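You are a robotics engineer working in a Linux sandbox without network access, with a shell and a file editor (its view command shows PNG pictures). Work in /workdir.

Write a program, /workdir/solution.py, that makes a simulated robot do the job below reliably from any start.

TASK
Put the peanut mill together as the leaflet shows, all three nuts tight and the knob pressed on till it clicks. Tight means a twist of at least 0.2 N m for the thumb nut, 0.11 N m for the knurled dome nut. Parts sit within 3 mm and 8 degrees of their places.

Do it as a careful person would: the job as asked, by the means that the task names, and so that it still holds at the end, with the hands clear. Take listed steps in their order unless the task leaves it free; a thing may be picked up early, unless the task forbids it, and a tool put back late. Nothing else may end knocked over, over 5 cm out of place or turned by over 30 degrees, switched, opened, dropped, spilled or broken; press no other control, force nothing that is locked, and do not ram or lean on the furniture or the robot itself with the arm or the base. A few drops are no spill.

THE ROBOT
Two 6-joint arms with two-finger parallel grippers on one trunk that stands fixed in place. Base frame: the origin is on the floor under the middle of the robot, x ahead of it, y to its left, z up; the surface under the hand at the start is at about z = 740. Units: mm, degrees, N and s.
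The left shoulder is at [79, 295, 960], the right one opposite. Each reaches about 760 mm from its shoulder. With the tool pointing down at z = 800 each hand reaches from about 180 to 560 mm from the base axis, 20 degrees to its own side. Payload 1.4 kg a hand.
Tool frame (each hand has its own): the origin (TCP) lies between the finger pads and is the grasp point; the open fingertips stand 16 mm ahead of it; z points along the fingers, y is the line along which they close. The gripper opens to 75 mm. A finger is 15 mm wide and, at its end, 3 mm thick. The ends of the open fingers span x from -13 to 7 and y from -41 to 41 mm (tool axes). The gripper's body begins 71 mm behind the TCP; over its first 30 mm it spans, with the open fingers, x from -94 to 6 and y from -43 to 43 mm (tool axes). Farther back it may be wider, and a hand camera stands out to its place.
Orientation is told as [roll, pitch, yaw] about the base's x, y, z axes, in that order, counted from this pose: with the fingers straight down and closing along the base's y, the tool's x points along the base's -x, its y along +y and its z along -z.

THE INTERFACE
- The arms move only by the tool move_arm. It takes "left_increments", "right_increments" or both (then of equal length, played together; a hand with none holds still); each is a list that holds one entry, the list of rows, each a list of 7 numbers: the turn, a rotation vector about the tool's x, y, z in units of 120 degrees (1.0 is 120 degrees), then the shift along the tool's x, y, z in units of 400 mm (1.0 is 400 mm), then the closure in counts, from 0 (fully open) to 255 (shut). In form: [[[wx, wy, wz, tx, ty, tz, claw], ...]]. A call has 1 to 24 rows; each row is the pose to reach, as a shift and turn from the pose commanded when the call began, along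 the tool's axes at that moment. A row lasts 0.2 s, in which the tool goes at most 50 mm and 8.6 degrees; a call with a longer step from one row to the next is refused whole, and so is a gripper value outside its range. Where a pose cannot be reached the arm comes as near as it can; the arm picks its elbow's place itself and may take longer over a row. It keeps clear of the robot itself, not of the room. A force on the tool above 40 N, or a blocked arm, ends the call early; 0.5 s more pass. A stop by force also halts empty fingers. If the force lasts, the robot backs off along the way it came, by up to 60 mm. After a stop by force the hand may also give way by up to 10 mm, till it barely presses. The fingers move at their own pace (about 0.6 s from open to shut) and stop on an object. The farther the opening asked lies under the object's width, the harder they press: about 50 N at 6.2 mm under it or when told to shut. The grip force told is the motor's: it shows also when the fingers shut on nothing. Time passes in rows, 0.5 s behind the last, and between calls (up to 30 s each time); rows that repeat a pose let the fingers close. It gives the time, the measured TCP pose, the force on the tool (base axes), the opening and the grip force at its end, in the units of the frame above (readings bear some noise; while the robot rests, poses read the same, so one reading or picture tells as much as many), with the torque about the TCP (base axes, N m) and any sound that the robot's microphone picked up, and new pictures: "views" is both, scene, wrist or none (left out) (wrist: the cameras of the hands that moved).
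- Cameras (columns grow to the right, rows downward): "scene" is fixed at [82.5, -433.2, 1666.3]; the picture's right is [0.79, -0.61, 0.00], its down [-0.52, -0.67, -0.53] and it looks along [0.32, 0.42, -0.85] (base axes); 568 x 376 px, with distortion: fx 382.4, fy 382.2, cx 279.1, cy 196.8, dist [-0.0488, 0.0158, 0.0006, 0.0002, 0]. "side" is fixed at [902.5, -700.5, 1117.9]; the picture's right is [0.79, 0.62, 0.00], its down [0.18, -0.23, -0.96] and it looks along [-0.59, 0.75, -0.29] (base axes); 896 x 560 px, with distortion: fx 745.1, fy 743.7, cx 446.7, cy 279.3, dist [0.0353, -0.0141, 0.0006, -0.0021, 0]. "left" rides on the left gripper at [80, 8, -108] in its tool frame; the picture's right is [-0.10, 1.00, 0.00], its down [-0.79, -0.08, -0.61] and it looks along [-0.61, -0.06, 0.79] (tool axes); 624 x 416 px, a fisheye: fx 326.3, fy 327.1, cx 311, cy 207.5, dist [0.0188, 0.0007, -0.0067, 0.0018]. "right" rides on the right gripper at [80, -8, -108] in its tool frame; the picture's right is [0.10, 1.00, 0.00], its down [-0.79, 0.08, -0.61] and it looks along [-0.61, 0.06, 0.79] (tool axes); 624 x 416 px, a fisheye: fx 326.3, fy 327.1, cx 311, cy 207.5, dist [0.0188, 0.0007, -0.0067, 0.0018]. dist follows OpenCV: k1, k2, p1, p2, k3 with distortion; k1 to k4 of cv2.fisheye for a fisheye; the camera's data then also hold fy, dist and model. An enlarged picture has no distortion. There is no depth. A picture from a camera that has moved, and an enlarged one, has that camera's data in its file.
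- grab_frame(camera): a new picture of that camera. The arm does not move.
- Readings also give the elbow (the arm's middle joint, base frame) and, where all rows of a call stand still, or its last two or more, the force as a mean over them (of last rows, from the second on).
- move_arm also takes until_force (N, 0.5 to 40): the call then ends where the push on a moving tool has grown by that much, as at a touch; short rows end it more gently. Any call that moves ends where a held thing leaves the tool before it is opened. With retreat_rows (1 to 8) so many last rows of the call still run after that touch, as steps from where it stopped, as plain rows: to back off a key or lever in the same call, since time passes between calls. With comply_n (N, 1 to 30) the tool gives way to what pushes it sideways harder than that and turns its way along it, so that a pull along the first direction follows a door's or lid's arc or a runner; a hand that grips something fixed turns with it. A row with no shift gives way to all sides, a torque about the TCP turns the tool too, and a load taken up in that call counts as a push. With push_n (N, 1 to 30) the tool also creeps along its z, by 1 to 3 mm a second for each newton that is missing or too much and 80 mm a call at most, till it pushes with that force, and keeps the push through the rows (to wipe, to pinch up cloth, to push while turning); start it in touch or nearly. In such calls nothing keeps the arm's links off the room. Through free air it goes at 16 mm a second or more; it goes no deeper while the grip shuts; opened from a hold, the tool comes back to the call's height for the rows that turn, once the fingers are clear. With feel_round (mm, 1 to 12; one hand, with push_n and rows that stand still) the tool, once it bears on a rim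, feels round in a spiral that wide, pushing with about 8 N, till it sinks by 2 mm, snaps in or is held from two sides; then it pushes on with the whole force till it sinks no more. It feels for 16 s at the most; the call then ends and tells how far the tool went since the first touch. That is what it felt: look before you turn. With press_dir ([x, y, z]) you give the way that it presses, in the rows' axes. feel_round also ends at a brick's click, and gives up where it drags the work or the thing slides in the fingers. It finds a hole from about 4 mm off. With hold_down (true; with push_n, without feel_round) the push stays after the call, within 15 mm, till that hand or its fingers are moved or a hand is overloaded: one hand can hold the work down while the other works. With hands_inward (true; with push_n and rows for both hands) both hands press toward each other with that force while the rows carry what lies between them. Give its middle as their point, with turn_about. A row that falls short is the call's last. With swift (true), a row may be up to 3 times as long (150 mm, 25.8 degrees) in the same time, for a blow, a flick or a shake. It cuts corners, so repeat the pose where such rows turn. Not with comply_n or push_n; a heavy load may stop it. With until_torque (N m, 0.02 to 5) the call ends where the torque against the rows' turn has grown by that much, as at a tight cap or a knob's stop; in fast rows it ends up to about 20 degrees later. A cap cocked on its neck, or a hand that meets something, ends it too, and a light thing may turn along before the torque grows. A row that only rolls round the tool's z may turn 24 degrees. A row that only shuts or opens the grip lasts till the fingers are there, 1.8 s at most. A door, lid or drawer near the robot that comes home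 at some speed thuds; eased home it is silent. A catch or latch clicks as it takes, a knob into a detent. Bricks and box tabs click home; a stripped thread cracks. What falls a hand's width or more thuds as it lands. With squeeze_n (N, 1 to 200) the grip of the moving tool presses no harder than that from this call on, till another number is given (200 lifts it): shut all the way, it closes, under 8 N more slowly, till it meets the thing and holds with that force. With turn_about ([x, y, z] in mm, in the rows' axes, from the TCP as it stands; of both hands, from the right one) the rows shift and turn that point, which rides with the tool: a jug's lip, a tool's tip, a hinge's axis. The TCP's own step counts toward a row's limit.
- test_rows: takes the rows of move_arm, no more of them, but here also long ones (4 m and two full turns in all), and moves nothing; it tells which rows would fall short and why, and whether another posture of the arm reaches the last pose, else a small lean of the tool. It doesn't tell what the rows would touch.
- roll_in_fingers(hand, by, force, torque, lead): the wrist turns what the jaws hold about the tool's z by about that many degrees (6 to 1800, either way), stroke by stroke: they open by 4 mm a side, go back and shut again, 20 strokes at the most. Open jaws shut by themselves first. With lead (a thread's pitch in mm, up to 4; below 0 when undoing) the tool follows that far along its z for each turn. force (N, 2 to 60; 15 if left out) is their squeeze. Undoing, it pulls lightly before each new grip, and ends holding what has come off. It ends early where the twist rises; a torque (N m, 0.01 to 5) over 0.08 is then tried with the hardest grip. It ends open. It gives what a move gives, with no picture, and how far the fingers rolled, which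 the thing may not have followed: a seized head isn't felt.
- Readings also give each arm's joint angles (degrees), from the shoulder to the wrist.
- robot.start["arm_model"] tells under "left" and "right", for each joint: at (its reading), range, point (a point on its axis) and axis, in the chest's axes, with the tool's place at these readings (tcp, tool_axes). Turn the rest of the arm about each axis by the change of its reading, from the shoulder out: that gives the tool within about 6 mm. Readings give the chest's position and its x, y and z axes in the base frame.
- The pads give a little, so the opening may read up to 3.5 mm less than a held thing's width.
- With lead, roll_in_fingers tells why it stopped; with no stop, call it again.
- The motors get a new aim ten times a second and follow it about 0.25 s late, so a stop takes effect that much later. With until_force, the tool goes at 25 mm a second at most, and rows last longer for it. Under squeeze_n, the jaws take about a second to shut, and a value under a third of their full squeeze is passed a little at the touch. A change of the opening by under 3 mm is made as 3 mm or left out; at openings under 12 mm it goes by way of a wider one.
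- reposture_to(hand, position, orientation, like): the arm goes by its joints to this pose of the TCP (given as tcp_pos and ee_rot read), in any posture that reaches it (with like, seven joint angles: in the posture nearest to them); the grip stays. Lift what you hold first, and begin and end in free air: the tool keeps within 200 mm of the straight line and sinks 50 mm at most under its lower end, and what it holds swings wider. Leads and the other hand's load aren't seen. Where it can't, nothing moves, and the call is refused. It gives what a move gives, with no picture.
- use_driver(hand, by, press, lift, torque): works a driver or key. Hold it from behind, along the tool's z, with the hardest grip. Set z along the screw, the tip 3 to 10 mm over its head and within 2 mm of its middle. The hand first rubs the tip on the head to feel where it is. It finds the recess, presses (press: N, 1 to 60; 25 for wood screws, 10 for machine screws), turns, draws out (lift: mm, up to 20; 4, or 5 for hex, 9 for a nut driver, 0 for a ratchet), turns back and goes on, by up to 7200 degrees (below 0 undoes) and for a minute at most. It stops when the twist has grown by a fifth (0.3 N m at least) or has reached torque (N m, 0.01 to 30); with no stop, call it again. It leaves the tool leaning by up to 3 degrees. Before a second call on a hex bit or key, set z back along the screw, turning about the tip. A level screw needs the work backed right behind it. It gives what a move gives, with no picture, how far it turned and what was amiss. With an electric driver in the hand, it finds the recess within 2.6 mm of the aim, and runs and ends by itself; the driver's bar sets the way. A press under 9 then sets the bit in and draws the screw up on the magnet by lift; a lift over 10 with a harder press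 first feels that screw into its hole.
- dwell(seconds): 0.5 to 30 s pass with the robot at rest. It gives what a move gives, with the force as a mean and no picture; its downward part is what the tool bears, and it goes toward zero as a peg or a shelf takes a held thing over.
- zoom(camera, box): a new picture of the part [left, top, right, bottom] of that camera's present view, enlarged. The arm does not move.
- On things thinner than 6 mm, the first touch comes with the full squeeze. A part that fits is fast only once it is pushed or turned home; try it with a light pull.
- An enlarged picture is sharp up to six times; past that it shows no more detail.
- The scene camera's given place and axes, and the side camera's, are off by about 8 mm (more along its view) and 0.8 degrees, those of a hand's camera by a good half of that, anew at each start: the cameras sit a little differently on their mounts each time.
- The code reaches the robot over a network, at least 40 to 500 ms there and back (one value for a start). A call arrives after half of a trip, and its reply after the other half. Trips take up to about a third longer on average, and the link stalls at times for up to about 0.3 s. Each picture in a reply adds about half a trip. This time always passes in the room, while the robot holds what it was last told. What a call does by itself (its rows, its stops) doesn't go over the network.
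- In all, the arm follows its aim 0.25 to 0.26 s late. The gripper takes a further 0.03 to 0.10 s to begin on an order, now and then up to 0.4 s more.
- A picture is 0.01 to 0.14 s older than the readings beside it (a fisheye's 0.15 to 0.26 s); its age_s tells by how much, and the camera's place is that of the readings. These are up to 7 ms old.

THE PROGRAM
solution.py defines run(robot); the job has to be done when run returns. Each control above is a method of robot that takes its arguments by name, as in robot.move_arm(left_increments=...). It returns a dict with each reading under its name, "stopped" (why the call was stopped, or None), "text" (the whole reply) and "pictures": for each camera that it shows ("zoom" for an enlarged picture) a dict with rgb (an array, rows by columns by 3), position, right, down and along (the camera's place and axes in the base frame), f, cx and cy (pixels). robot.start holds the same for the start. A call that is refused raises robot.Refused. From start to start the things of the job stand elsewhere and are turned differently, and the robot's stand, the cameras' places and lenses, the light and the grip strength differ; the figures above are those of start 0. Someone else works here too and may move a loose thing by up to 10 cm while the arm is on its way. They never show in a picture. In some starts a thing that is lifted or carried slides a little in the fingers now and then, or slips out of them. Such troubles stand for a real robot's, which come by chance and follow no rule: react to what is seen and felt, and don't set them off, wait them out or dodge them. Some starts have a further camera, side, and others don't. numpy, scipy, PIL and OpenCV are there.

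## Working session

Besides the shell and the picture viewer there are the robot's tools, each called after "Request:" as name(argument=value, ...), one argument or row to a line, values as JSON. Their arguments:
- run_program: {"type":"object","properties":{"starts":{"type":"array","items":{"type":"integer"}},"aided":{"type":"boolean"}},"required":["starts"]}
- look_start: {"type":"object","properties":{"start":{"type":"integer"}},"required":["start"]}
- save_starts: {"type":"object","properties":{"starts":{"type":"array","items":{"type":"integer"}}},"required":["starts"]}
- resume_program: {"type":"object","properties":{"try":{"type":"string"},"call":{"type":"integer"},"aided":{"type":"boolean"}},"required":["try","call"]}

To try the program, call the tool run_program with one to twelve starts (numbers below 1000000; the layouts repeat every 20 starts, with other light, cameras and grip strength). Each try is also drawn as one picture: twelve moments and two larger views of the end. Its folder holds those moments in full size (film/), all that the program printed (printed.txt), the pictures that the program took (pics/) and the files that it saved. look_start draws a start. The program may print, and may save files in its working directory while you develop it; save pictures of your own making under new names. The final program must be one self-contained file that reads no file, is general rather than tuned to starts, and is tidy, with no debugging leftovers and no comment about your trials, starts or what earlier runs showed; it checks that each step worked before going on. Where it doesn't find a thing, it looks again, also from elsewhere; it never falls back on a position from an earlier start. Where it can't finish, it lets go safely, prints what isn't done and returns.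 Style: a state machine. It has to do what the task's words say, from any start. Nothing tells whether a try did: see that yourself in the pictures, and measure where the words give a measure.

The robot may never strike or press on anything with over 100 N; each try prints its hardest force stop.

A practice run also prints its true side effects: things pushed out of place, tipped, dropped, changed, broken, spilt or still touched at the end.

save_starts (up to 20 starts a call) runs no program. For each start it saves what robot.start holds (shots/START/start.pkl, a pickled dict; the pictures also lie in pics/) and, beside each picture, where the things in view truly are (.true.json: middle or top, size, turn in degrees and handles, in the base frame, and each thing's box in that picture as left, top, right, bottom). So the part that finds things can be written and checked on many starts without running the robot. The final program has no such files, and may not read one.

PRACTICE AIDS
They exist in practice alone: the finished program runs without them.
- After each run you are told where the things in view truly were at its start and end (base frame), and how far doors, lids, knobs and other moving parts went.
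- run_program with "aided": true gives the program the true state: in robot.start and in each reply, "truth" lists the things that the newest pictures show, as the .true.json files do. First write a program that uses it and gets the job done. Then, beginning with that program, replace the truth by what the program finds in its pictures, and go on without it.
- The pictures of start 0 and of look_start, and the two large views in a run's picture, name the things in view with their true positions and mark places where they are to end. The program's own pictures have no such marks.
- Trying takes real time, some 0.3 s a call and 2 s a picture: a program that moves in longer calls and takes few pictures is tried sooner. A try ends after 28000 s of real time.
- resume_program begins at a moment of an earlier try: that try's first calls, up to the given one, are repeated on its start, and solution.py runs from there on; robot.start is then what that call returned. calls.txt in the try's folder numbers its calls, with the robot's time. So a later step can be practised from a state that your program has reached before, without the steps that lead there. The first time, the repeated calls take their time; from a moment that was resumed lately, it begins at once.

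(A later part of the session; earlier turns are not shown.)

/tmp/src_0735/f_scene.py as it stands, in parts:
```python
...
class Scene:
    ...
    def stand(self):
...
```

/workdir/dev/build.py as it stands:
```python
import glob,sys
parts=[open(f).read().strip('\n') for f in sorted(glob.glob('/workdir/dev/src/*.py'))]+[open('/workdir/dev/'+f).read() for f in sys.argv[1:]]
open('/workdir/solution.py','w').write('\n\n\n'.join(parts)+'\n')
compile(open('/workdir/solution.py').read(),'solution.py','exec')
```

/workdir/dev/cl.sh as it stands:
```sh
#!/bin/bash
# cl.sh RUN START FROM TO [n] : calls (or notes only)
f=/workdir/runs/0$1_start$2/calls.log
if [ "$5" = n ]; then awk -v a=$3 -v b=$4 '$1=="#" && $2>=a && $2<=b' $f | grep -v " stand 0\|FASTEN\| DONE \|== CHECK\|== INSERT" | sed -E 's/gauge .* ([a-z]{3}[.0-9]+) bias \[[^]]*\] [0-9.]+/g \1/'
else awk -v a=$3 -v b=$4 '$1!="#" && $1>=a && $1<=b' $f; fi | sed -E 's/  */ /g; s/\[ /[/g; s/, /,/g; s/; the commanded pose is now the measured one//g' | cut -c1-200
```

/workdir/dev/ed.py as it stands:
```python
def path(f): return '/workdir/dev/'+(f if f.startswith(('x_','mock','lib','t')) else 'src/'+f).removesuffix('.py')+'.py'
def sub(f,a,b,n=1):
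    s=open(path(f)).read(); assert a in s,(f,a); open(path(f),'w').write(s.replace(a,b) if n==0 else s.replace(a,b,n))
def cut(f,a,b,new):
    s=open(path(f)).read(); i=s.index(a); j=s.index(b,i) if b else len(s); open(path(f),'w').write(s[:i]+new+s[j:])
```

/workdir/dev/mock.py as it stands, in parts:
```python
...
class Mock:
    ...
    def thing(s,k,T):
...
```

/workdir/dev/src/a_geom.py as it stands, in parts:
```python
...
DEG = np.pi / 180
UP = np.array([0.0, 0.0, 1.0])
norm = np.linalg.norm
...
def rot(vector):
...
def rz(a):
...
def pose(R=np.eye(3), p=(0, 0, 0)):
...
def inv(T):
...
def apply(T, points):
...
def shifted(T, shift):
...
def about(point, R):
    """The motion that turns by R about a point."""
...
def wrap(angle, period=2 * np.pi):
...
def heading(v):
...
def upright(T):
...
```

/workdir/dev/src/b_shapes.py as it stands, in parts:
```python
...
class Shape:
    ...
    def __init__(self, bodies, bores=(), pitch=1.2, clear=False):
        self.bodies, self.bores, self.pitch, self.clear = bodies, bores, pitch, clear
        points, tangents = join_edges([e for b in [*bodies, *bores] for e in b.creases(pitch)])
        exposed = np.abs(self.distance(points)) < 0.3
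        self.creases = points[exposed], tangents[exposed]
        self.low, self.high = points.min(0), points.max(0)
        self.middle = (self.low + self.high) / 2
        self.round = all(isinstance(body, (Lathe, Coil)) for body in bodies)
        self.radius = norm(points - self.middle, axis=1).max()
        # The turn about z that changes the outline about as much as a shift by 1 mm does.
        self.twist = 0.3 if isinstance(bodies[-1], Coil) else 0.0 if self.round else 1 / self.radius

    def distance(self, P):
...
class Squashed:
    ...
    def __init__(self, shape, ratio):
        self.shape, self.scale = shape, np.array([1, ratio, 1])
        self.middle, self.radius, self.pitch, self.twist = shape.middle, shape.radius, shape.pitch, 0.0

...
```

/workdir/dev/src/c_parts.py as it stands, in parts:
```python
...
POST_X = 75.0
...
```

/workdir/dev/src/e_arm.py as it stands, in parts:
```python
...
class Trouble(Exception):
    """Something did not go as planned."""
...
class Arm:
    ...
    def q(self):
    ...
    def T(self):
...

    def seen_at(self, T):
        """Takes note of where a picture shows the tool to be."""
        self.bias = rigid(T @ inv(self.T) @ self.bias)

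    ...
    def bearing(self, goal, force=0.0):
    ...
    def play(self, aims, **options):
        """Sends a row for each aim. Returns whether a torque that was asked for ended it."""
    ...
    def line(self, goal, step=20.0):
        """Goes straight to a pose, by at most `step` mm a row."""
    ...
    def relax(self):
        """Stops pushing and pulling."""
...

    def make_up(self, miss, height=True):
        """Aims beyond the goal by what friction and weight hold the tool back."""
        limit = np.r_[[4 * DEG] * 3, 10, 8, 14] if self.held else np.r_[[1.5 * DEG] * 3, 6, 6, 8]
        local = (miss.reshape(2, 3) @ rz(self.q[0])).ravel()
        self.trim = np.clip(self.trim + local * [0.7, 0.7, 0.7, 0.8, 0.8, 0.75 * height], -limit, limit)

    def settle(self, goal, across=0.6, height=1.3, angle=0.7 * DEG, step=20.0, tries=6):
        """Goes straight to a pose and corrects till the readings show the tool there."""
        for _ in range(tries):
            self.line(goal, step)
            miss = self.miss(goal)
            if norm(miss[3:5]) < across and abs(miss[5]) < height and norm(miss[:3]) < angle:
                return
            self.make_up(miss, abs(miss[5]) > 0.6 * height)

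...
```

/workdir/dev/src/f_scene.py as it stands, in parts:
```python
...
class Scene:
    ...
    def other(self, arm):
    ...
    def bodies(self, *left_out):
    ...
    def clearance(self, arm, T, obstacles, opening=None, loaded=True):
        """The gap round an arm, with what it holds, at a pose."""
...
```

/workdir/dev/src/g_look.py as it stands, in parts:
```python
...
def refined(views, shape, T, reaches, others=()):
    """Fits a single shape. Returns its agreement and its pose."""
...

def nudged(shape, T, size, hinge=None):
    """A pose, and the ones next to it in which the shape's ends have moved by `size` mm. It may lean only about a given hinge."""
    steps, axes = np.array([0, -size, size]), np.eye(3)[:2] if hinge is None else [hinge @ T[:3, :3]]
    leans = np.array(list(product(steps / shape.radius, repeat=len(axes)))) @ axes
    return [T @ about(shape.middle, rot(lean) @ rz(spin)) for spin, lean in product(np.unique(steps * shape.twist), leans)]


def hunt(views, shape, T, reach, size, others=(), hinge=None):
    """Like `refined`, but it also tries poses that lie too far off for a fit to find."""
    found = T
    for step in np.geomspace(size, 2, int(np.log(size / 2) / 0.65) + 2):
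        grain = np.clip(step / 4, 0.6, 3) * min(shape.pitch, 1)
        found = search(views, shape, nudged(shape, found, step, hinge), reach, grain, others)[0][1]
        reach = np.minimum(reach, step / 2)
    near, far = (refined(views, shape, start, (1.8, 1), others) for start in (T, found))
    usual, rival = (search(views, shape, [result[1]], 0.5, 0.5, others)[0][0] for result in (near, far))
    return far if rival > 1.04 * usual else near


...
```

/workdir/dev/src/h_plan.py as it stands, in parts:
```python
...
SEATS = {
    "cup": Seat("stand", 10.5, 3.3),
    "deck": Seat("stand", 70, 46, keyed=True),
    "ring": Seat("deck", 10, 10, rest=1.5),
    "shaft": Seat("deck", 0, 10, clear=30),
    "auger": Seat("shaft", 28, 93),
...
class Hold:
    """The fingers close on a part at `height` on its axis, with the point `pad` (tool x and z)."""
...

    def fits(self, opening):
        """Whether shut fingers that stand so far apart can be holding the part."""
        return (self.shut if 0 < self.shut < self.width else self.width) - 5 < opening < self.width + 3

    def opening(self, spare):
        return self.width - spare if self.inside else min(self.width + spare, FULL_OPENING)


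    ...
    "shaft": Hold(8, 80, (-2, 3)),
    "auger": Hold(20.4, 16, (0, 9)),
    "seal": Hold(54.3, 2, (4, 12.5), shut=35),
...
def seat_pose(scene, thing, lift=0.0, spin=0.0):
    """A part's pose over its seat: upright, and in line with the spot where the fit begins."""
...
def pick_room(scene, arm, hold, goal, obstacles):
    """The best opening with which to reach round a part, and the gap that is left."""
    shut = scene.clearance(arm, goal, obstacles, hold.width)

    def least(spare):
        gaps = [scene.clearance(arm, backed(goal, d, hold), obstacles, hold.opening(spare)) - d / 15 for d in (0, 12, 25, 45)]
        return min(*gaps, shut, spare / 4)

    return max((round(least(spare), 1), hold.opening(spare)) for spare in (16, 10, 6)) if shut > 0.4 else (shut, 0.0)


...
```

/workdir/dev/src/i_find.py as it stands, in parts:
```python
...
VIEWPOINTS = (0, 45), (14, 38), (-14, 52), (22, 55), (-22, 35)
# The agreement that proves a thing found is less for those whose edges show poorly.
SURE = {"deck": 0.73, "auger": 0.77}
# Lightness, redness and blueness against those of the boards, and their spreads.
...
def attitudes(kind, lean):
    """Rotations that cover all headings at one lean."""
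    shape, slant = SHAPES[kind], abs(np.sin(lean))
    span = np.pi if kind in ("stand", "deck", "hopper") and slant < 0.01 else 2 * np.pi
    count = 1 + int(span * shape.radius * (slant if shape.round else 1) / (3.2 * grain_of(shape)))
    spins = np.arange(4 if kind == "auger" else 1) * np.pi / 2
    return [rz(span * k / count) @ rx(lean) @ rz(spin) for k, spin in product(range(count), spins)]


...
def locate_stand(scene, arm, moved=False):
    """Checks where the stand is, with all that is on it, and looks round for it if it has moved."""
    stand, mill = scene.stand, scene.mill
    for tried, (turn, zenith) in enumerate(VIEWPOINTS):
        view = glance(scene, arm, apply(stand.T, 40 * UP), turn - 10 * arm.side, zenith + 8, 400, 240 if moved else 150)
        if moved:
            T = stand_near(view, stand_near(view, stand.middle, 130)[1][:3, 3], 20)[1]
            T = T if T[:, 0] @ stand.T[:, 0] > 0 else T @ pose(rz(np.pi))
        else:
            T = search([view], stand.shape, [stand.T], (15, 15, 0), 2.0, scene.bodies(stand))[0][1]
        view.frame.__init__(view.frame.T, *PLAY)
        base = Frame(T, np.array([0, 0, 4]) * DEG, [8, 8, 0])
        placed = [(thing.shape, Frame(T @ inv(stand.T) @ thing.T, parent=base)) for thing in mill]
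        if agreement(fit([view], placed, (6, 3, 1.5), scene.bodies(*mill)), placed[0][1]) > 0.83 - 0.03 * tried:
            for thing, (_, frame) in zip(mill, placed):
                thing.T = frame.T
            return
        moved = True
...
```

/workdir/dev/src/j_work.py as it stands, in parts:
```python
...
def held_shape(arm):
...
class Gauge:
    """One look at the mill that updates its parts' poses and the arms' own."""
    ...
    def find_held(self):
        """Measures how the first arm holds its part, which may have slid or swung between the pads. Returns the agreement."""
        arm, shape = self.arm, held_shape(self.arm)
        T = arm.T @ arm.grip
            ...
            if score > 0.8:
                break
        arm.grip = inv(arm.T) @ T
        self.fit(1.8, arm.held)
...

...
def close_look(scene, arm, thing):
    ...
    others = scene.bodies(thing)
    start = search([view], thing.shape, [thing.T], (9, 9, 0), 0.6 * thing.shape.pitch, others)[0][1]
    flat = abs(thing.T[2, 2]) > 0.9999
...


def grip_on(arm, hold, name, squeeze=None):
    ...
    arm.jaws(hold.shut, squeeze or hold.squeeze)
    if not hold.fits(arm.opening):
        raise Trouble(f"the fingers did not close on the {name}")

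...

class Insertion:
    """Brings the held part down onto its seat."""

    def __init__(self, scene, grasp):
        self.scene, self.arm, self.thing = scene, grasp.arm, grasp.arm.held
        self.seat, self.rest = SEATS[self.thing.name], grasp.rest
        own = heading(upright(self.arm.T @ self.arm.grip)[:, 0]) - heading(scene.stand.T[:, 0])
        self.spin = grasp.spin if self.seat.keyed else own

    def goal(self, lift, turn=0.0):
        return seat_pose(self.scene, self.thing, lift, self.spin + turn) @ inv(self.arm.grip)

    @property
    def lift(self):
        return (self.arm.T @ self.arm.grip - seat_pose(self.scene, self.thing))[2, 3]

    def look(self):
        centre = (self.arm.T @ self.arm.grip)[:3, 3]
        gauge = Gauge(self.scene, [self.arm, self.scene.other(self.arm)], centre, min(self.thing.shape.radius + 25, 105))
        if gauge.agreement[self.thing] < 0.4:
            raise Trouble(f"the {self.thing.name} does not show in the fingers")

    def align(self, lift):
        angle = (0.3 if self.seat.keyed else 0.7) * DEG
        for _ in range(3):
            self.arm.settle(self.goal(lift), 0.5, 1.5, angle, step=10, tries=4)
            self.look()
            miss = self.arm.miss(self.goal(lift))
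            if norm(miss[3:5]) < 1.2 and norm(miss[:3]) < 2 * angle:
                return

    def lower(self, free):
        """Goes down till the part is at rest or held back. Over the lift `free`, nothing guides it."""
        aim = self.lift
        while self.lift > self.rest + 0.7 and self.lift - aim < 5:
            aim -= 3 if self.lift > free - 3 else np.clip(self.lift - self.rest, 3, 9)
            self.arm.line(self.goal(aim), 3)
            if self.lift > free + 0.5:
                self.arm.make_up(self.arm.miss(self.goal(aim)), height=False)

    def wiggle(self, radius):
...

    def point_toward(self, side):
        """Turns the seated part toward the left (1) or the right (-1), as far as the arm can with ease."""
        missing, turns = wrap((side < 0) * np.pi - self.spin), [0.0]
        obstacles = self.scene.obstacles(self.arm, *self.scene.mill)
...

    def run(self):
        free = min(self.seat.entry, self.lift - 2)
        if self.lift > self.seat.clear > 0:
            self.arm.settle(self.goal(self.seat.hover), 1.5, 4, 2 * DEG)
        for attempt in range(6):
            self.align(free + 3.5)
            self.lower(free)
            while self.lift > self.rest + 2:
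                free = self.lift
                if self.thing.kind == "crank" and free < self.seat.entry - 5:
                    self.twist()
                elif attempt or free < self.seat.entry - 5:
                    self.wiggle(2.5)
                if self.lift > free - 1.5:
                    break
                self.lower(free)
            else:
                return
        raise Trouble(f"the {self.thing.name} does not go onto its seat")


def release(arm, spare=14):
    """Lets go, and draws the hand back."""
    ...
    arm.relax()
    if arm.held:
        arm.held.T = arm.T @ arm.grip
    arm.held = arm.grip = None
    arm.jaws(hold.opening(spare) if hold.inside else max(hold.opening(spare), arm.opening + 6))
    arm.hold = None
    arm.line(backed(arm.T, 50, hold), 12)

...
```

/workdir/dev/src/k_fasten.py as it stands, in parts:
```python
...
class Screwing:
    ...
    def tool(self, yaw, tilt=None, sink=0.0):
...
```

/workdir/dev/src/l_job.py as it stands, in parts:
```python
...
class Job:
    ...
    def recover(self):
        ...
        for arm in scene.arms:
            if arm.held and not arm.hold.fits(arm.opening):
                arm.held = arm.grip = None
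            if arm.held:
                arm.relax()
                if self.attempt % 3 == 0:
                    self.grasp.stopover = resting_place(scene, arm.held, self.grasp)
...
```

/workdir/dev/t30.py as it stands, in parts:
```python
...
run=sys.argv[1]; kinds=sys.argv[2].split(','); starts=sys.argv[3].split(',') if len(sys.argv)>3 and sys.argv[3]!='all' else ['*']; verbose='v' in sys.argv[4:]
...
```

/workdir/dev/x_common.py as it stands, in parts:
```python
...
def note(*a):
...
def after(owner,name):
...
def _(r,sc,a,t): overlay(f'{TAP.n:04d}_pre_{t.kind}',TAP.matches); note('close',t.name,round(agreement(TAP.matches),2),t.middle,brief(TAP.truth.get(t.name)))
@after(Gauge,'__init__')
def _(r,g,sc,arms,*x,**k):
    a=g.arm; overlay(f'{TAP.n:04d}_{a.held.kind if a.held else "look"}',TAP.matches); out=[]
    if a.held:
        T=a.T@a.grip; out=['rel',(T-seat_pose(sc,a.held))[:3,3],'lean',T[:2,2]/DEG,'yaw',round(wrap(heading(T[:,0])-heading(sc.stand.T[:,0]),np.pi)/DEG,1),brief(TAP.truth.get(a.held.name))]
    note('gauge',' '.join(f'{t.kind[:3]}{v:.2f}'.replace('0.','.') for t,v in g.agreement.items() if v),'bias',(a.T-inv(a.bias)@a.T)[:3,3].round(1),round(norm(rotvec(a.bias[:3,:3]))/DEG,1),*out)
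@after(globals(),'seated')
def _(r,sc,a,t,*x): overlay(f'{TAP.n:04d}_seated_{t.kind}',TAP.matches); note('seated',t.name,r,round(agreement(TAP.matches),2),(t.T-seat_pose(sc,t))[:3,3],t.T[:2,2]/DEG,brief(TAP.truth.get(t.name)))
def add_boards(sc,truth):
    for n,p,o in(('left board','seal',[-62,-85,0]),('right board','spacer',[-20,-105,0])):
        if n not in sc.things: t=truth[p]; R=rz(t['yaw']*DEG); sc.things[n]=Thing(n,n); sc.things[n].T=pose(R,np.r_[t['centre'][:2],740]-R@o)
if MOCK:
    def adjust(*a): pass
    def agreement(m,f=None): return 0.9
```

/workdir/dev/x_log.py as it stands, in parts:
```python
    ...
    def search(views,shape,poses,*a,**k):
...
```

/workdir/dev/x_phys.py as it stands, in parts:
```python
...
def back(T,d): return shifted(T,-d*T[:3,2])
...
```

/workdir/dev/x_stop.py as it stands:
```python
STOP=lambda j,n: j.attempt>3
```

```bash
cd /workdir/dev; cat > t30_mod.py <<'E'
_fh=Gauge.find_held
def fh(self):
    arm=self.arm; sh=arm.held.shape; T=arm.T@arm.grip; h=arm.T[:3,1]@T[:3,:3]
    if not hasattr(arm,'was'):
        arm.was=1
        for grain in(1.1,0.7,0.45):
            o=[]
            for l in(-18,-9,0,9,18):
                R=search(self.views,sh,[T@about(sh.middle,rot(h*l*DEG)@rz(s*DEG)) for s in range(0,360,45)],7,grain,self.scene.bodies())
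                o.append(f"{R[0][0]:.2f}/{R[-1][0]:.2f} {((apply(R[0][1],sh.middle)-apply(T,sh.middle))).round().astype(int)}")
            print(self.scene.robot.run[-2:],grain,*o)
    return _fh(self)
Gauge.find_held=fh
E
python3 t30.py 23 auger 60,62,65,66,73,77 | grep -v auger | sort | sed 's/  */ /g; s/0\././g'
```

```text
60 .45 .39/.34 [-1 1 1] .36/.32 [-3 3 0] .44/.36 [-1 1 1] .36/.33 [-7 5 -3] .33/.30 [-6 2 -5]
60 .7 .39/.34 [-2 2 2] .37/.32 [-1 1 1] .40/.32 [-2 2 2] .37/.32 [-5 4 -4] .33/.29 [-6 2 -5]
60 1.1 .38/.32 [-2 2 1] .36/.31 [-2 2 1] .33/.30 [-2 1 2] .37/.31 [-2 0 3] .31/.28 [-1 2 2]
62 .45 .27/.22 [0 1 3] .35/.27 [2 0 1] .46/.33 [ 1 -1 3] .35/.29 [ 1 -2 3] .29/.25 [0 0 1]
62 .7 .29/.21 [ 1 -1 2] .36/.28 [ 1 -2 2] .41/.31 [ 1 -2 3] .36/.28 [ 1 -2 2] .28/.26 [-1 -1 2]
62 1.1 .26/.20 [2 1 3] .34/.24 [ 1 -2 2] .32/.25 [ 0 -4 4] .32/.26 [ 1 -4 4] .26/.24 [-1 0 4]
65 .45 .34/.31 [ 3 -1 -3] .33/.30 [ 3 -2 -2] .44/.34 [ 4 -3 -4] .34/.32 [-7 6 4] .32/.26 [-7 5 7]
65 .7 .34/.30 [ 2 -1 -2] .31/.29 [-3 2 5] .36/.32 [ 3 -3 -4] .34/.31 [ 5 -3 -3] .30/.26 [-6 5 7]
65 1.1 .34/.30 [ 3 -1 -4] .32/.26 [ 3 -1 -4] .31/.27 [ 4 -1 -3] .35/.30 [ 4 -1 -3] .28/.24 [2 1 4]
66 .45 .37/.30 [0 1 3] .39/.33 [0 0 1] .49/.37 [ 1 -1 0] .35/.30 [ 1 -1 4] .36/.32 [0 0 3]
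66 .7 .35/.28 [0 1 3] .37/.33 [ 1 -1 1] .41/.36 [ 1 -1 1] .32/.28 [ 2 -2 0] .35/.31 [-7 5 7]
66 1.1 .33/.27 [0 1 4] .37/.32 [1 0 1] .35/.32 [1 0 1] .30/.27 [ 3 -1 0] .36/.29 [2 0 2]
73 .45 .36/.32 [-3 -5 2] .37/.33 [ 0 -4 0] .46/.30 [0 0 0] .32/.28 [0 0 0] .32/.27 [0 1 0]
73 .7 .35/.30 [-3 -6 2] .37/.31 [0 0 0] .43/.31 [ 1 -1 -1] .34/.28 [0 0 0] .34/.28 [1 1 1]
73 1.1 .35/.29 [-3 -4 3] .35/.28 [0 0 0] .38/.31 [ 1 -1 -1] .32/.28 [0 0 0] .32/.29 [0 0 1]
77 .45 .41/.35 [ 2 -1 0] .42/.34 [-4 4 2] .43/.37 [ 4 -3 -3] .38/.36 [ 4 -5 2] .38/.31 [0 0 5]
77 .7 .37/.31 [-4 4 2] .39/.33 [-3 2 0] .38/.35 [ 3 -4 0] .36/.34 [ 3 -4 2] .38/.30 [0 0 5]
77 1.1 .34/.28 [-4 4 2] .36/.30 [-4 1 0] .33/.30 [ 4 -4 1] .35/.32 [-4 0 1] .38/.28 [-4 0 1]
```

```bash
cd /workdir/dev; rm t30_mod.py; python3 - <<'E'
from ed import *
sub('b_shapes','''        # The turn about z that changes the outline about as much as a shift by 1 mm does.
        self.twist = 0.3 if isinstance(bodies[-1], Coil) else 0.0 if self.round else 1 / self.radius
''','''        self.phases = np.arange(8 if isinstance(bodies[-1], Coil) else 1) * np.pi / 4
''')
sub('b_shapes','self.middle, self.radius, self.pitch, self.twist = shape.middle, shape.radius, shape.pitch, 0.0','self.middle, self.radius, self.pitch, self.round, self.phases = shape.middle, shape.radius, shape.pitch, True, [0]')
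sub('g_look','product(np.unique(steps * shape.twist), leans)','product([0] if shape.round else steps / shape.radius, leans)')
sub('g_look','def nudged(','''def slid(views, shape, T, reach, others=()):
    """The pose that matches best among those that differ from T by a shift, and in the phase of a coil."""
    return search(views, shape, [T @ pose(rz(phase)) for phase in shape.phases], reach, 0.55 * shape.pitch, others)[0][1]


def nudged(''')
sub('g_look','rival > 1.04 * usual','rival > 1.06 * usual and far[0] > near[0]')
sub('i_find','''    spins = np.arange(4 if kind == "auger" else 1) * np.pi / 2
''','')
sub('i_find','product(range(count), spins)','product(range(count), shape.phases[::2])')
sub('j_work','start = search([view], thing.shape, [thing.T], (9, 9, 0), 0.6 * thing.shape.pitch, others)[0][1]','start = slid([view], thing.shape, thing.T, (9, 9, 0), others)')
cut('j_work','        arm, shape = self.arm, held_shape(self.arm)','        arm.grip = inv(arm.T) @ T','''        arm, shape, others = self.arm, held_shape(self.arm), self.scene.bodies()
        score, T = refined(self.views, shape, slid(self.views, shape, arm.T @ arm.grip, 8, others), (1.5 * shape.pitch, 1), others)
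        for doubtful, reach, size in (0.95, 6, min(shape.radius / 4, 6)), (0.8, 20, shape.radius / 2.5):
            if score < doubtful:
                score, T = hunt(self.views, shape, T, reach, size, others, hinge=arm.T[:3, 1])
''')
E
time python3 t30.py 23 cup,deck,ring,shaft,auger,seal | grep -v "^73 seal"
```

```text
66 cup 275 [ 0.3 -0.4 -0.6] lean 0.3/0 ag 0.86 [ 3  0 -7  0  0  0]
== cup 24 rms [0.58 0.51 0.55] lean 0.62 ag [0.85 0.86 0.87] cpu 0.48
62 deck 287 [ 0.3  0.3 -1.1] lean 4.6/5 ag 0.92 [1 0 0 0 4 0]
62 deck 293 [ 4.1 -0.8 -8.2] lean 2.6/5 ag 0.55 [ 5  2  7  2  0 -2]
62 deck 301 [ 1.4 16.  -2.2] lean 9.9/7 ag 0.73 [  3  10 -15   0  12   0]
== deck 30 rms [0.96 2.97 2.  ] lean 0.77 ag [0.55 0.91 0.93] cpu 1.33
== ring 32 rms [0.31 0.62 0.37] lean 0.25 ag [0.98 0.99 0.99] cpu 0.4
62 shaft 437 [-0.4 -0.5 -1. ] lean 0.2/1 ag 0.91 [0 0 4 0 0 0]
62 shaft 445 [-0.7  0.  -2. ] lean 0.1/1 ag 0.93 [0 0 0 0 0 0]
69 shaft 533 [-0.4 -0.5 -0.8] lean 1.6/2 ag 0.92 [0 0 4 0 0 0]
73 shaft 413 [-0.1  0.3 -0.4] lean 0.3/0 ag 0.90 [0 0 4 0 0 0]
77 shaft 425 [-0.5 -0.7 -0.7] lean 1.3/1 ag 0.92 [-1  0  5  0  0  0]
== shaft 25 rms [0.37 0.6  0.86] lean 0.51 ag [0.85 0.89 0.91] cpu 0.79
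65 auger 469 [ 0.  -0.7 -1.2] lean 5.1/5 ag 0.91 [-1  0  5  0  0  0]
65 auger 488 [ 0.9 -1.9 -0.5] lean 17.3/18 ag 0.93 [-1  0  1  1  0 -1]
69 auger 667 [-1.9  0.1  0.4] lean 1.0/1 ag 0.99 [0 0 0 0 0 0]
== auger 26 rms [0.81 0.84 0.6 ] lean 0.66 ag [0.91 0.97 0.98] cpu 0.56
== seal 28 rms [ 24.33 149.67  22.06] lean 6.81 ag [0.81 0.96 0.97] cpu 0.63
real	1m16.629s
user	2m18.162s
sys	0m1.131s
```

```bash
cd /workdir/dev; ./cl.sh 23 74 543 548 | cut -c1-220; for s in 60 65 66; do grep -B3 "not where it was" ../runs/023_start$s/notes.log | grep -v "==" | cut -c1-150; grep -h "measure \(cup\|ring\)" ../runs/023_start$s/notes.log | cut -c1-120; done; ./cl.sh 23 77 450 465 n; ./cl.sh 23 77 458 464
```

```text
543 974.4 l pick>settle>line 6 [372.4,235.6,769.4] [0.3,-38.3,44.3] F [-0.3,0.1,0.9] M [0.03,0.0,0.04] 70.7 0.2 
544 975.6 l pick>settle>line 2 [372.2,235.3,769.3] [0.3,-38.3,44.2] F [1.1,0.4,0.3] M [-0.01,0.01,0.01] 70.7 0.1 
545 976.8 l pick>settle>line 2 [372.7,235.8,767.2] [0.3,-38.4,44.2] F [1.1,-1.1,1.5] M [0.04,0.01,0.01] 70.7 0.0 
546 978.0 l pick>grip_on>jaws 2 squeeze_n=200.0 [375.5,233.8,770.2] [-0.1,-38.8,43.7] F [-2.9,2.7,2.6] M [-0.06,-0.01,-0.16] 35.4 3.6 stopped in row 2 (left hand): the force on the tool passed its lim
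547 979.1 l recover>release>relax 2 [375.7,234.3,770.4] [-0.1,-38.9,43.8] F [-1.0,0.7,2.0] M [-0.03,-0.02,-0.05] 35.4 3.3 stops so far: 1,the hardest at 40 N
548 980.5 l recover>release>jaws 2 squeeze_n=200 [375.7,234.2,770.2] [-0.2,-38.9,44.0] F [-0.7,-0.3,1.6] M [0.04,-0.02,-0.02] 68.3 0.1 stops so far: 1,the hardest at 40 N
# 258 stand 0.93 [411.81  -8.93] lean 0 yaw 86 | [424, -10, 798] yaw 86 tilt 0 z [740, 856]
# 258 plan cup left score 10.5 open 68 tilt 25 q [ 30.  27. 122.   3.   1.  -1.] rest 0.0 
# 261 TROUBLE the cup is not where it was
# 102 measure ring 0.97 [462. 255. 759.] lean 0 yaw 0 | [475, 253, 759] yaw -90 tilt 0 z [749, 769]
# 114 measure cup 0.94 [391. 487. 768.] lean 1 yaw 0 | [404, 483, 767] yaw -3 tilt 0 z [740, 794]
# 294 measure cup 0.95 [442. 487. 767.] lean 1 yaw -0 | [454, 482, 767] yaw -3 tilt 0 z [740, 794]
# 334 DONE deck [451, -26, 822] yaw -80 tilt 0 z [810, 834]
# 334 plan ring left score 10.4 open 56 tilt 35 q [-24.  51.  83.  15. -19.  11.] rest 1.5 
# 338 TROUBLE the ring is not where it was
# 103 measure ring 0.98 [559. 159. 756.] lean 25 yaw 20 | [567, 159, 757] yaw -111 tilt 25 z [737, 777]
# 115 measure cup 0.94 [543. 426. 766.] lean 1 yaw -0 | [551, 422, 767] yaw -158 tilt 0 z [740, 794]
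# 371 measure ring 0.98 [563.  59. 749.] lean 0 yaw 5 | [571, 60, 750] yaw -112 tilt 0 z [740, 760]
# 337 DONE deck [415, -29, 822] yaw -83 tilt 0 z [810, 834]
# 337 plan ring left score 10.3 open 56 tilt 40 q [-20.  42. 100.  13. -32. -50.] rest 1.5 
# 341 TROUBLE the ring is not where it was
# 102 measure ring 0.97 [519. 207. 759.] lean 0 yaw -95 | [525, 203, 759] yaw -90 tilt 0 z [749, 769]
# 114 measure cup 0.92 [599. 458. 769.] lean 1 yaw 0 | [605, 452, 767] yaw 5 tilt 0 z [740, 794]
# 374 measure ring 0.97 [606. 248. 759.] lean 0 yaw 0 | [611, 243, 759] yaw -91 tilt 0 z [749, 769]
# 453 g rin.93
# 453 seated shaft True 0.87 [-0.01 0.19 0.42] [-0.09 -0.28] [455,-5,870] yaw -121 tilt 0 z [810,931]
# 453 == PICK auger t 700 cpu 100
# 453 plan auger left score 4.7 open 26.4 tilt 35 q [10. 57. 92. -26. 28. 46.] rest 0.0 
# 458 close auger 0.82 [660.42 347.66 762.81] [411,382,755] yaw -96 tilt 0 z [740,770]
# 463 TROUBLE the fingers did not close on the auger
# 463 == RECOVER auger t 721 cpu 103
459 715.7 l pick>pick>jaws 2 squeeze_n=200 [623.5,370.8,796.5] [42.4,-49.7,-72.2] F [-1.1,-0.1,0.4] M [0.03,-0.01,0.0] 25.9 0.1 
460 717.3 l pick>settle>line 5 [642.7,359.8,786.0] [40.7,-49.9,-71.6] F [-2.1,-0.4,1.4] M [-0.04,-0.01,-0.03] 25.9 0.1 
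461 718.3 l pick>settle>line 2 [642.6,358.2,783.0] [40.1,-50.1,-70.8] F [2.0,0.8,0.4] M [-0.03,0.09,-0.02] 25.9 0.0 
462 720.2 l pick>settle>line 6 [659.8,351.2,772.6] [40.3,-50.1,-70.9] F [-1.9,0.3,0.5] M [0.0,-0.05,-0.04] 25.9 0.0 
463 721.4 l pick>grip_on>jaws 2 squeeze_n=200.0 [660.8,351.4,773.1] [40.4,-49.9,-71.1] F [-1.3,0.3,1.4] M [-0.01,-0.01,-0.03] 0.0 43.1 
464 722.4 l recover>release>relax 2 [661.6,352.1,774.0] [40.6,-49.9,-71.2] F [1.0,0.3,-0.3] M [0.03,0.0,-0.04] 0.0 42.4 
```

```bash
cd /workdir/dev; cat t23.py | head -20; python3 t23.py auger x 2>&1 | tail -32 | cut -c1-150
```

```text
from lib import *
kinds=sys.argv[1].split(',') if len(sys.argv)>1 else list(LEANS)
ims=[]
for k in kinds:
  for f in sorted(glob.glob(f'/workdir/runs/02[2-9]_start*/*measure_{k}.pkl')):
    D=load_dump(f); t0=time.time()
    th=D['things']; others=[(SHAPES[n if n in SHAPES else n.split()[-1]],T) for n,T in th.items() if T is not None and 'board' not in n and norm(T[:2,3]-D['point'][:2])>12]
    c=[t for t in D['truth'].values() if NAMES.get(t['name'])==k]; t=min(c,key=lambda t:norm(t['centre']-D['point']))
    if norm((t['centre']-D['point'])[:2])>35 and len(sys.argv)<3: continue
    s,T=measure(D['views'],k,D['point'],others); m=apply(T,SHAPES[k].middle)
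    real=norm((t['centre']-D['point'])[:2])<35
    if len(sys.argv)>2: print(f"{s:.2f}{'' if real else 'F'}"+(f"({angle_between(T[:3,2],UP)/DEG:.0f}/{t['tilt']:.0f})" if real and abs(angle_between(T[:3,2],UP)/DEG-t['tilt'])>3 else ''),end=' '); tt=time.time()-t0; continue
    print(f[14:30],k,'real' if real else 'FALSE',f"was {D['result'][0]:.2f} now {s:.2f}",(m-t['centre']).round(),f"lean {angle_between(T[:3,2],UP)/DEG:.0f}/{t['tilt']:.0f} {time.time()-t0:.1f}s",flush=True)
  print(k,round(tt,1) if len(sys.argv)>2 else '')
0.64F 0.83F 0.62F 0.60F 0.95 0.92 0.92 0.95 0.94 0.94 0.92 0.96 0.93 0.92 0.92 0.91 0.56F 0.95 0.95 0.91 0.80F 0.94 auger 11.2
```

```bash
cd /workdir/dev; python3 - <<'E'
from ed import *
sub('i_find','''# The agreement that proves a thing found is less for those whose edges show poorly.
SURE = {"deck": 0.73, "auger": 0.77}''','''# The agreement that proves a thing found is less where edges show poorly, and more where they lie close together.
SURE = {"deck": 0.73, "auger": 0.86}''')
cut('e_arm','    def make_up(','    def settle','''    def make_up(self, miss, height=True):
        """Aims beyond the goal by what friction and weight hold the tool back. Tiny misses are mere chance."""
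        limit = np.r_[[4 * DEG] * 3, 10, 8, 14] if self.held else np.r_[[1.5 * DEG] * 3, 6, 6, 8]
        local = (miss.reshape(2, 3) @ rz(self.q[0])).ravel()
        local[np.abs(local) < [0.25 * DEG, 0.25 * DEG, 0.15 * DEG, 0.25, 0.25, 0.25]] = 0
        self.trim = np.clip(self.trim + local * [0.7, 0.7, 0.7, 0.75, 0.75, 0.75 * height], -limit, limit)

''')
sub('e_arm','''    def seen_at(self, T):''','''    @property
    def gripping(self):
        """Whether the shut fingers bear on something that is as wide as it should be."""
        return self.hold.narrowest - 5 < self.opening < self.hold.width + 3 and (self.hold.inside or self.squeeze > 0.5)

    def seen_at(self, T):''')
cut('h_plan','    def fits(self, opening):','    def opening(self','''    @property
    def narrowest(self):
        return min(self.shut or self.width, self.width)

''')
sub('h_plan','shut = scene.clearance(arm, goal, obstacles, hold.width)','shut = scene.clearance(arm, goal, obstacles, hold.narrowest - 0.15 * (hold.width - hold.narrowest))')
sub('h_plan','"auger": Hold(20.4, 16, (0, 9))','"auger": Hold(20, 19.5, (-2, 9))')
sub('j_work','if not hold.fits(arm.opening):','if not arm.gripping:')
sub('l_job','''            if arm.held and not arm.hold.fits(arm.opening):
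                arm.held = arm.grip = None
            if arm.held:
                arm.relax()
                if self.attempt % 3 == 0:''','''            if arm.held:
                arm.line(arm.T)
                if not arm.gripping:
                    arm.held = arm.grip = None
            if arm.held:
                if self.attempt % 3 == 0:''')
cut('j_work','class Insertion:','    def point_toward','''class Insertion:
    """Brings the held part down onto its seat.

    The joints' friction makes the tool lag whenever it turns back, so it only ever moves down while it feels its way.
    """

    def __init__(self, scene, grasp):
        self.scene, self.arm, self.thing = scene, grasp.arm, grasp.arm.held
        self.seat, self.rest = SEATS[self.thing.name], grasp.rest
        self.tool = seat_pose(scene, self.thing, 0, grasp.spin) @ grasp.tool
        self.aim, self.spin = self.lift, grasp.spin

    @property
    def lift(self):
        return (self.arm.T @ self.arm.grip - seat_pose(self.scene, self.thing))[2, 3]

    def goal(self, lift, turn=0.0):
        R = rz(turn) @ self.tool[:3, :3]
        return pose(R, seat_pose(self.scene, self.thing, lift)[:3, 3] - R @ self.arm.grip[:3, 3])

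    def look(self, level=False):
        """Measures the part against its seat, and turns the tool as needed to line it up and to level it."""
        arm = self.arm
        if not arm.gripping:
            raise Trouble(f"the {self.thing.name} has slipped out")
        radius = np.clip(self.thing.shape.radius + 25, 45, 105)
        if Gauge(self.scene, [arm, self.scene.other(arm)], (arm.T @ arm.grip)[:3, 3], radius).find_held() < 0.6:
            raise Trouble(f"the {self.thing.name} does not show in the fingers")
        if level:
            self.tool = upright(self.tool @ arm.grip) @ inv(arm.grip)
        if self.seat.keyed:
            turn = heading(self.scene.stand.T[:, 0]) + self.spin - heading(self.tool @ arm.grip[:, 0])
            self.tool = pose(rz(turn)) @ self.tool

    def step(self, way, steer=True):
        """Aims lower. Returns how far the part is off its line."""
        self.aim -= way
        self.arm.line(self.goal(self.aim), 4)
        miss = self.arm.miss(self.goal(self.aim))
        if steer:
            self.arm.make_up(miss, height=False)
        aside = (self.arm.T @ self.arm.grip - seat_pose(self.scene, self.thing))[:2, 3]
        return norm(aside) + abs(miss[2]) * POST_X * self.seat.keyed

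    def approach(self, free):
        """Brings the part in line, just over the lift `free` at which it may first touch."""
        self.aim = free + 9
        self.arm.settle(self.goal(self.aim), 2, 2.5, 2 * DEG, step=10, tries=3)
        self.look(level=True)
        for _ in range(8):
            off = self.step(np.clip(self.lift - free - 3.5, 0, 3))
            if off < 1.2 and self.lift < free + 5:
                break
        self.look()
        for _ in range(5):
            if self.step(np.clip(self.lift - free - 2, 0, 1.5)) < 0.7:
                break

    def lower(self, free):
        """Goes down till the part is at rest or held back."""
        stalls = 0
        while (lift := self.lift) > self.rest + 0.7 and stalls < (5 if lift > free + 1.5 else 1):
            way = 2.5 if lift > free - 4 else np.clip(lift - self.rest, 2.5, 8)
            self.step(way, steer=lift > free + 3)
            if lift - self.lift < 0.35 * way:
                stalls += 1
                self.aim += 0.6 * way * (self.lift < free + 1.5)

    def feel(self):
        """Leans lightly on what holds the part back, and rubs round. Returns whether the part sank."""
        lift, t = self.lift, np.linspace(0, 1, 23)
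        on_hexagon = self.thing.kind == "crank" and lift < self.seat.entry - 5
        for force, radius, swing in (0.3, 2.0, 0), (0.6, 3.0, 34), (0.9, 2.0, -34), (1.2, 4.0, 34), (1.6, 2.5, -34):
            shifts = radius * np.minimum(8 * t, 1.1 * np.sqrt(1 - t))[:, None] * [rz(6.5 * np.pi * k + force * 7)[:, 0] for k in t]
            turns = swing * np.sin(np.pi * t) if on_hexagon else 0.9 * self.seat.keyed * np.sin(4 * np.pi * t)
            poses = [shifted(self.goal(self.aim, turn * DEG), shift) for turn, shift in zip(turns, shifts)]
            self.arm.play([self.arm.bearing(T, -force * UP) for T in poses + poses[-1:]])
            if self.lift < lift - 1.5:
                self.aim -= lift - self.lift
                return True
            self.arm.make_up(self.arm.miss(self.goal(self.aim)), height=False)
        return False

''')
cut('j_work','    def run(self):\n        free = min','def release(','''    def run(self):
        free = min(self.seat.entry, self.lift - 2)
        if self.lift > self.seat.hover - 8:
            self.arm.settle(self.goal(self.seat.hover + 2), 2, 2.5, 2 * DEG, tries=3)
            if self.seat.clear:
                self.look(level=True)
                self.arm.settle(self.goal(self.seat.hover - 4), 1.5, 4, 2 * DEG, tries=3)
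        for _ in range(4):
            self.approach(free)
            self.lower(free)
            while self.lift > self.rest + 2 and self.feel():
                self.lower(self.lift + 2)
            if self.lift <= self.rest + 2:
                return
            free = min(self.seat.entry, self.lift)
        raise Trouble(f"the {self.thing.name} does not go onto its seat")


''')
sub('j_work','missing, turns = wrap((side < 0) * np.pi - self.spin), [0.0]','missing, turns = wrap(heading(side * self.scene.stand.T[:, 0]) - heading(self.tool @ self.arm.grip[:, 0])), [0.0]')
E
grep -n "fits(" src/*.py mock.py; cat mock.py
```

```text
"""crude stand-in robot: catches Python errors and planning failures before a real try. usage: mock.py START..."""
import sys,os,glob,json,pickle,runpy,time,traceback
import numpy as np,cv2
from scipy.spatial.transform import Rotation
sys.path.insert(0,'/workdir/dev'); import kin
COL=dict(stand=(170,45,35),hopper=(170,45,35),cup=(150,130,105),deck=(175,160,140),ring=(60,55,55),shaft=(120,105,95),auger=(215,195,160),seal=(40,65,125),nut=(170,120,20),lid=(225,210,180),spacer=(50,130,55),crank=(45,40,40),dome=(200,190,180),knob=(150,90,35),board=(205,160,100))
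class Mock:
    class Refused(Exception): pass
    def __init__(s,G,n):
        s.G=G; S=pickle.load(open(f'/workdir/shots/{n%20}/start.pkl','rb')); s.t=0; s.T={h:kin.read_pose(S,h) for h in kin.SIDE}; s.cmd=dict(s.T); s.op={h:75. for h in s.T}; s.held={}
        s.lens={h:S['pictures'][h] for h in s.T}; s.M={h:kin.inv(s.T[h])@G['camera_pose'](s.lens[h]) for h in s.T}
        seen={(t['name'],tuple(t['centre'])):t for f in glob.glob(f'/workdir/shots/{n%20}/pics/*.true.json') for t in json.load(open(f))['things']}
        s.things=[dict(t=t,kind=G['NAMES'][t['name']],T=G['true_pose'](t)) for t in seen.values()]
        f=f'/tmp/gt{n%20+20}.pkl'; s.inv={v:k for k,v in G['NAMES'].items()}
        if os.path.exists(f): s.things=[s.thing(k,T) for k,T in pickle.load(open(f,'rb')).items()]
        for t in s.things: t['shape']=G['SHAPES'][t['kind']]
        s.start={**S,'truth':s.truth()}; s.pics=0
    def thing(s,k,T):
        kind=k if k in s.inv else k.split()[-1]; return dict(t=dict(name=s.inv[kind],tilt=0),kind=kind,T=T,shape=s.G['SHAPES'][kind])
    def adopt(s,sc,truth):
        s.things=[s.thing(k,t.T) for k,t in sc.things.items() if t.T is not None]
        for a in sc.arms:
            T=a.T; a.errors=0*a.errors; a.bias=np.eye(4); a.trim[:]=0; a.mount=a.told_mount=s.M[a.name]; a.read=a.command=s.T[a.name]=s.cmd[a.name]=T; s.op[a.name]=a.opening
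            if a.held: s.things.append(s.thing(a.held.name,T@a.grip)); s.held[a.name]=(s.things[-1],a.grip)
    def truth(s):
        A=s.G['apply']
        return [dict(t['t'],centre=A(t['T'],t['shape'].middle).round(1).tolist(),yaw=round(np.degrees(s.G['heading'](t['T'][:,0])),1),foot_top_z=[round(t['T'][2,3],1),0],T=t['T']) for t in s.things]
    def reply(s,**k):
        r=dict(stopped=None,time_s=round(s.t,1),text='',pictures={}); r.update(k)
        for h,T in s.T.items(): r.update({h+'_tcp_pos':T[:3,3].round(2).tolist(),h+'_ee_rot':Rotation.from_matrix(T[:3,:3]@kin.DOWN).as_euler('xyz',degrees=True).round(2).tolist(),h+'_opening':s.op[h],h+'_contact_force':(0.6*(T-s.cmd[h])[:3,3]).tolist(),h+'_moment':[0,0,0],h+'_grasp_force':30*(h in s.held)})
        return r
    def dwell(s,seconds): s.t+=seconds+.5; return s.reply()
    def move_arm(s,**k):
        G=s.G; n=0
        for h in s.T:
            if h+'_increments' not in k: continue
            rows=k[h+'_increments'][0]; P=s.cmd[h]; n=len(rows); assert 1<=n<=24
            for r in rows:
                T=s.cmd[h]@kin.pose(kin.rot(np.radians(120)*np.array(r[:3])),400*np.array(r[3:6])); d,a=G['gap'](P,T); P=T; f=3 if k.get('swift') else 1
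                if d>50*f or np.degrees(a)>8.6*f or not 0<=r[6]<=255: raise s.Refused(f'step {d} {np.degrees(a)} {r[6]}')
                q=kin.ik(h,T)
                if q is None or any(q<kin.Q_LO) or any(q>kin.Q_HI): print('MOCK unreachable',h,T[:3,3])
            z0=s.T[h][2,3]; s.cmd[h]=T; T=T.copy(); op=75*(1-rows[-1][6]/255)
            if h in s.held and (op<s.op[h]-.5 if s.held[h][0]['kind']=='deck' else op>s.op[h]+.5): del s.held[h]; s.op[h]=op
            for t in s.things:
                if t['kind']=='deck' and h not in s.held and s.op[h]<34<op and np.linalg.norm((T-t['T'])[:3,3])<35: s.held[h]=(t,kin.inv(T)@t['T']); s.op[h]=34
            if h in s.held:
                t,g=s.held[h]; oth=[(o['shape'],o['T']) for o in s.things if o is not t]
                if 'MOCK_FLOOR' in G:
                    T[2,3]+=max(0,G['MOCK_FLOOR'](s,t,T@g))
                if t['kind']=='stand':
                    e=np.array([75*np.sign(kin.inv(g)[0,3]),0,0]); p=G['apply'](T@g,e)*[1,1,0]+[0,0,740]; o=G['apply'](t['T'],-e); u=G['unit'](p-o)
                    t['T']=kin.pose(G['rz'](G['heading'](u*e[0])),p-75*u); s.held[h]=(t,kin.inv(T)@t['T'])
                elif not any(f.kind==t['kind'] and G['gap'](f.T,t['T'])[0]<20 for f in G['JOB'].scene.mill): t['T']=T@g
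                elif t['kind'] in('crank','knob'):
                    c=[x for x in s.things if x['kind']=='crank'][0]; p=G['apply'](T@g,[68.3*(t is c),0,0]); M=G['about'](c['T'][:3,3],G['rz'](G['heading'](p-c['T'][:3,3])-G['heading'](c['T'][:,0])))
                    for x in {id(x):x for x in(c,t)}.values(): x['T']=M@x['T']
                    s.held[h]=(t,kin.inv(T)@t['T'])
            else:
                if op<s.op[h]:
                    ys=np.arange(-s.op[h]/2,s.op[h]/2,.25); Pn=np.array([[(x,y,z) for y in ys] for x,z in((6,15),(3,15),(0,15),(4,12.5),(1,10.5),(4,8),(-3,10),(0,8),(-2,3),(-5,5),(2,3))])
                    for t in sorted(s.things,key=lambda t:t['kind'] in('shaft','stand','crank')):
                        ins=(t['shape'].distance(G['apply'](kin.inv(t['T'])@T,Pn))<0).any(0)
                        if ins.any() and np.ptp(ys[ins])>op and 'board' not in t['kind']:
                            op=op if t['kind']=='seal' else np.ptp(ys[ins]); g=kin.inv(T)@t['T']; g[1,3]-=(ys[ins][0]+ys[ins][-1])/2; s.held[h]=(t,g); break
                s.op[h]=op
            s.T[h]=T
        s.t+=0.8+0.2*n; return s.reply(stopped='torque' if k.get('until_torque',0)>0.13 else None,text='snap' if G['JOB'].part and G['JOB'].part.name=='knob' and G['JOB'].part.fitted else '')
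    def render(s,h,p):
        G=s.G; C=s.T[h]@s.M[h]; p=dict(p,position=C[:3,3],right=C[:3,0],down=C[:3,1],along=C[:3,2]); im=np.full(p['rgb'].shape,(160,110,60),np.uint8); B=kin.inv(C); polys=[]
        for t in s.things+[dict(shape=G['gripper_shape'](s.op[h]),T=s.T[h],kind='g')]:
            for b in t['shape'].bodies[:6]:
                E=b.creases(2)+(b.silhouettes(G['apply'](kin.inv(t['T']),C[:3,3]),1) if t['kind']!='g' else []); P=G['apply'](B@t['T'],G['join_edges'](E)[0])
                if P[:,2].min()>5: polys.append((P[:,2].mean()+(999 if 'board' in t['kind'] else 150 if t['kind']=='stand' else 0),G['lens_pixels'](p,P),COL.get(t['kind'].split()[-1],(30,28,26))))
        for _,u,c in sorted(polys,key=lambda a:-a[0]): cv2.fillConvexPoly(im,cv2.convexHull((np.clip(u,-9999,9999)*16).astype(np.int32)),c,cv2.LINE_AA,4)
        p['rgb']=im; s.t+=0.6; s.pics+=1; return p
    def grab_frame(s,camera): return dict(pictures={camera:s.render(camera,s.lens[camera])},text='',truth=s.truth())
    def zoom(s,camera,box):
        L=s.lens[camera]; assert box[0]>=0 and box[1]>=0 and box[2]<=624 and box[3]<=416,box
        u=(np.array(box,float).reshape(2,2)-[L['cx'],L['cy']])/L['f']; r=np.linalg.norm(u,axis=1,keepdims=True); u=u*np.tan(r)/r; f=624/np.ptp(u,axis=0).max(); c=312-f*u.mean(0)
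        return dict(pictures={'zoom':s.render(camera,dict(f=f,cx=c[0],cy=c[1],rgb=np.zeros((624,624,3))))},text='',truth=s.truth())
if __name__=='__main__':
  for n in map(int,sys.argv[1:]):
    d=f'/tmp/mock/start{n}'; os.makedirs(d,exist_ok=True); os.chdir(d); G={'MOCK':True,'__name__':'solution'}; exec(compile(open('/workdir/solution.py').read(),'solution.py','exec'),G); m=Mock(G,n); t0=time.time()
    try: G['run'](m)
    except Exception: print(''.join(traceback.format_exc().splitlines(True)[-7:]))
    print('mock',n,'sim',round(m.t),'pics',m.pics,'cpu',round(time.time()-t0))
```

```bash
cd /workdir/dev; python3 - <<'E'
from ed import *
sub('j_work','''        self.tool = seat_pose(scene, self.thing, 0, grasp.spin) @ grasp.tool
        self.aim, self.spin = self.lift, grasp.spin
''','''        self.aim, self.tool = self.lift, self.arm.T
        self.orient(level=True)
''')
cut('j_work','        if level:\n            self.tool = upright','    def step(self','''        self.orient(level)

''')
sub('j_work','''    def look(self, level=False):
        """Measures the part against its seat, and turns the tool as needed to line it up and to level it."""
''','''    def orient(self, level):
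        """Chooses the tool's attitude that levels the part, and that lines it up with the stand."""
        if level:
            self.tool = upright(self.tool @ self.arm.grip) @ inv(self.arm.grip)
        if self.seat.keyed:
            turn = heading(self.scene.stand.T[:, 0]) - heading(self.tool @ self.arm.grip[:, 0])
            self.tool = pose(rz(wrap(turn, np.pi))) @ self.tool

    def look(self, level=False):
''')
cut('j_work','        stalls = 0\n','    def feel','''        stalls, lag = 0, self.lift - self.aim
        while (lift := self.lift) > self.rest + 0.7:
            way = 2.5 if lift > free - 4 else np.clip(lift - self.rest, 2.5, 8)
            self.step(way, steer=lift > free + 3)
            if lift - self.lift > 0.75 * way:
                stalls, lag = 0, self.lift - self.aim
            elif lift - self.lift < 0.35 * way and ((stalls := stalls + 1) > 4 or self.lift < free + 1.5):
                self.aim = max(self.aim, self.lift - lag - 1)
                return

''')
sub('i_find','placed[0][1]) > 0.83 - 0.03 * tried:','placed[0][1]) > (0.83 - 0.03 * tried if moved else 0.78):')
sub('x_common','''@after(Gauge,'__init__')
def _(r,g,sc,arms,*x,**k):
    a=g.arm; overlay''','''@after(Gauge,'__init__')
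def _(r,g,sc,arms,*x,**k):
    if not g.arm.held or k: gnote(g)
@after(Gauge,'find_held')
def _(r,g): gnote(g)
def inote(i,w):
    a=i.arm; print('#',TAP.n,w,'aim',round(i.aim,1),'at',(a.T@a.grip-seat_pose(i.scene,i.thing))[:3,3].round(1),'trim',a.trim[3:].round(1),(a.trim[:3]/DEG).round(1),file=TAP.log)
@after(Insertion,'step')
def _(r,i,*x,**k): inote(i,'step')
@after(Insertion,'feel')
def _(r,i): inote(i,'feel'); note('feel',r,round(i.lift,1))
def gnote(g):
    sc=g.scene; a=g.arm; overlay''')
E
python3 build.py x_common.py x_stop.py x_log.py; (python3 mock.py 22 & python3 mock.py 20; wait) 2>&1 | tail -20
```

```text
MOCK unreachable left [486.62 150.59 810.16]
MOCK unreachable left [486.62 150.59 810.16]
MOCK unreachable left [486.62 150.59 810.16]
MOCK unreachable left [486.62 150.59 810.16]
MOCK unreachable left [486.62 150.59 810.16]
MOCK unreachable left [486.62 150.59 810.16]
MOCK unreachable left [486.62 150.59 810.16]
MOCK unreachable left [486.62 150.59 810.16]
506 PICK: the fingers did not close on the auger
calls 506 cpu 34
mock 22 sim 779 pics 133 cpu 34
MOCK unreachable left [329.75 285.83 794.46]
MOCK unreachable left [329.83 285.54 794.33]
MOCK unreachable left [329.83 285.54 794.33]
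MOCK unreachable left [329.53 286.68 792.29]
MOCK unreachable left [328.84 289.34 787.53]
MOCK unreachable left [327.85 293.14 780.72]
The mill is assembled.
calls 1109 cpu 111
mock 20 sim 1956 pics 241 cpu 111
```

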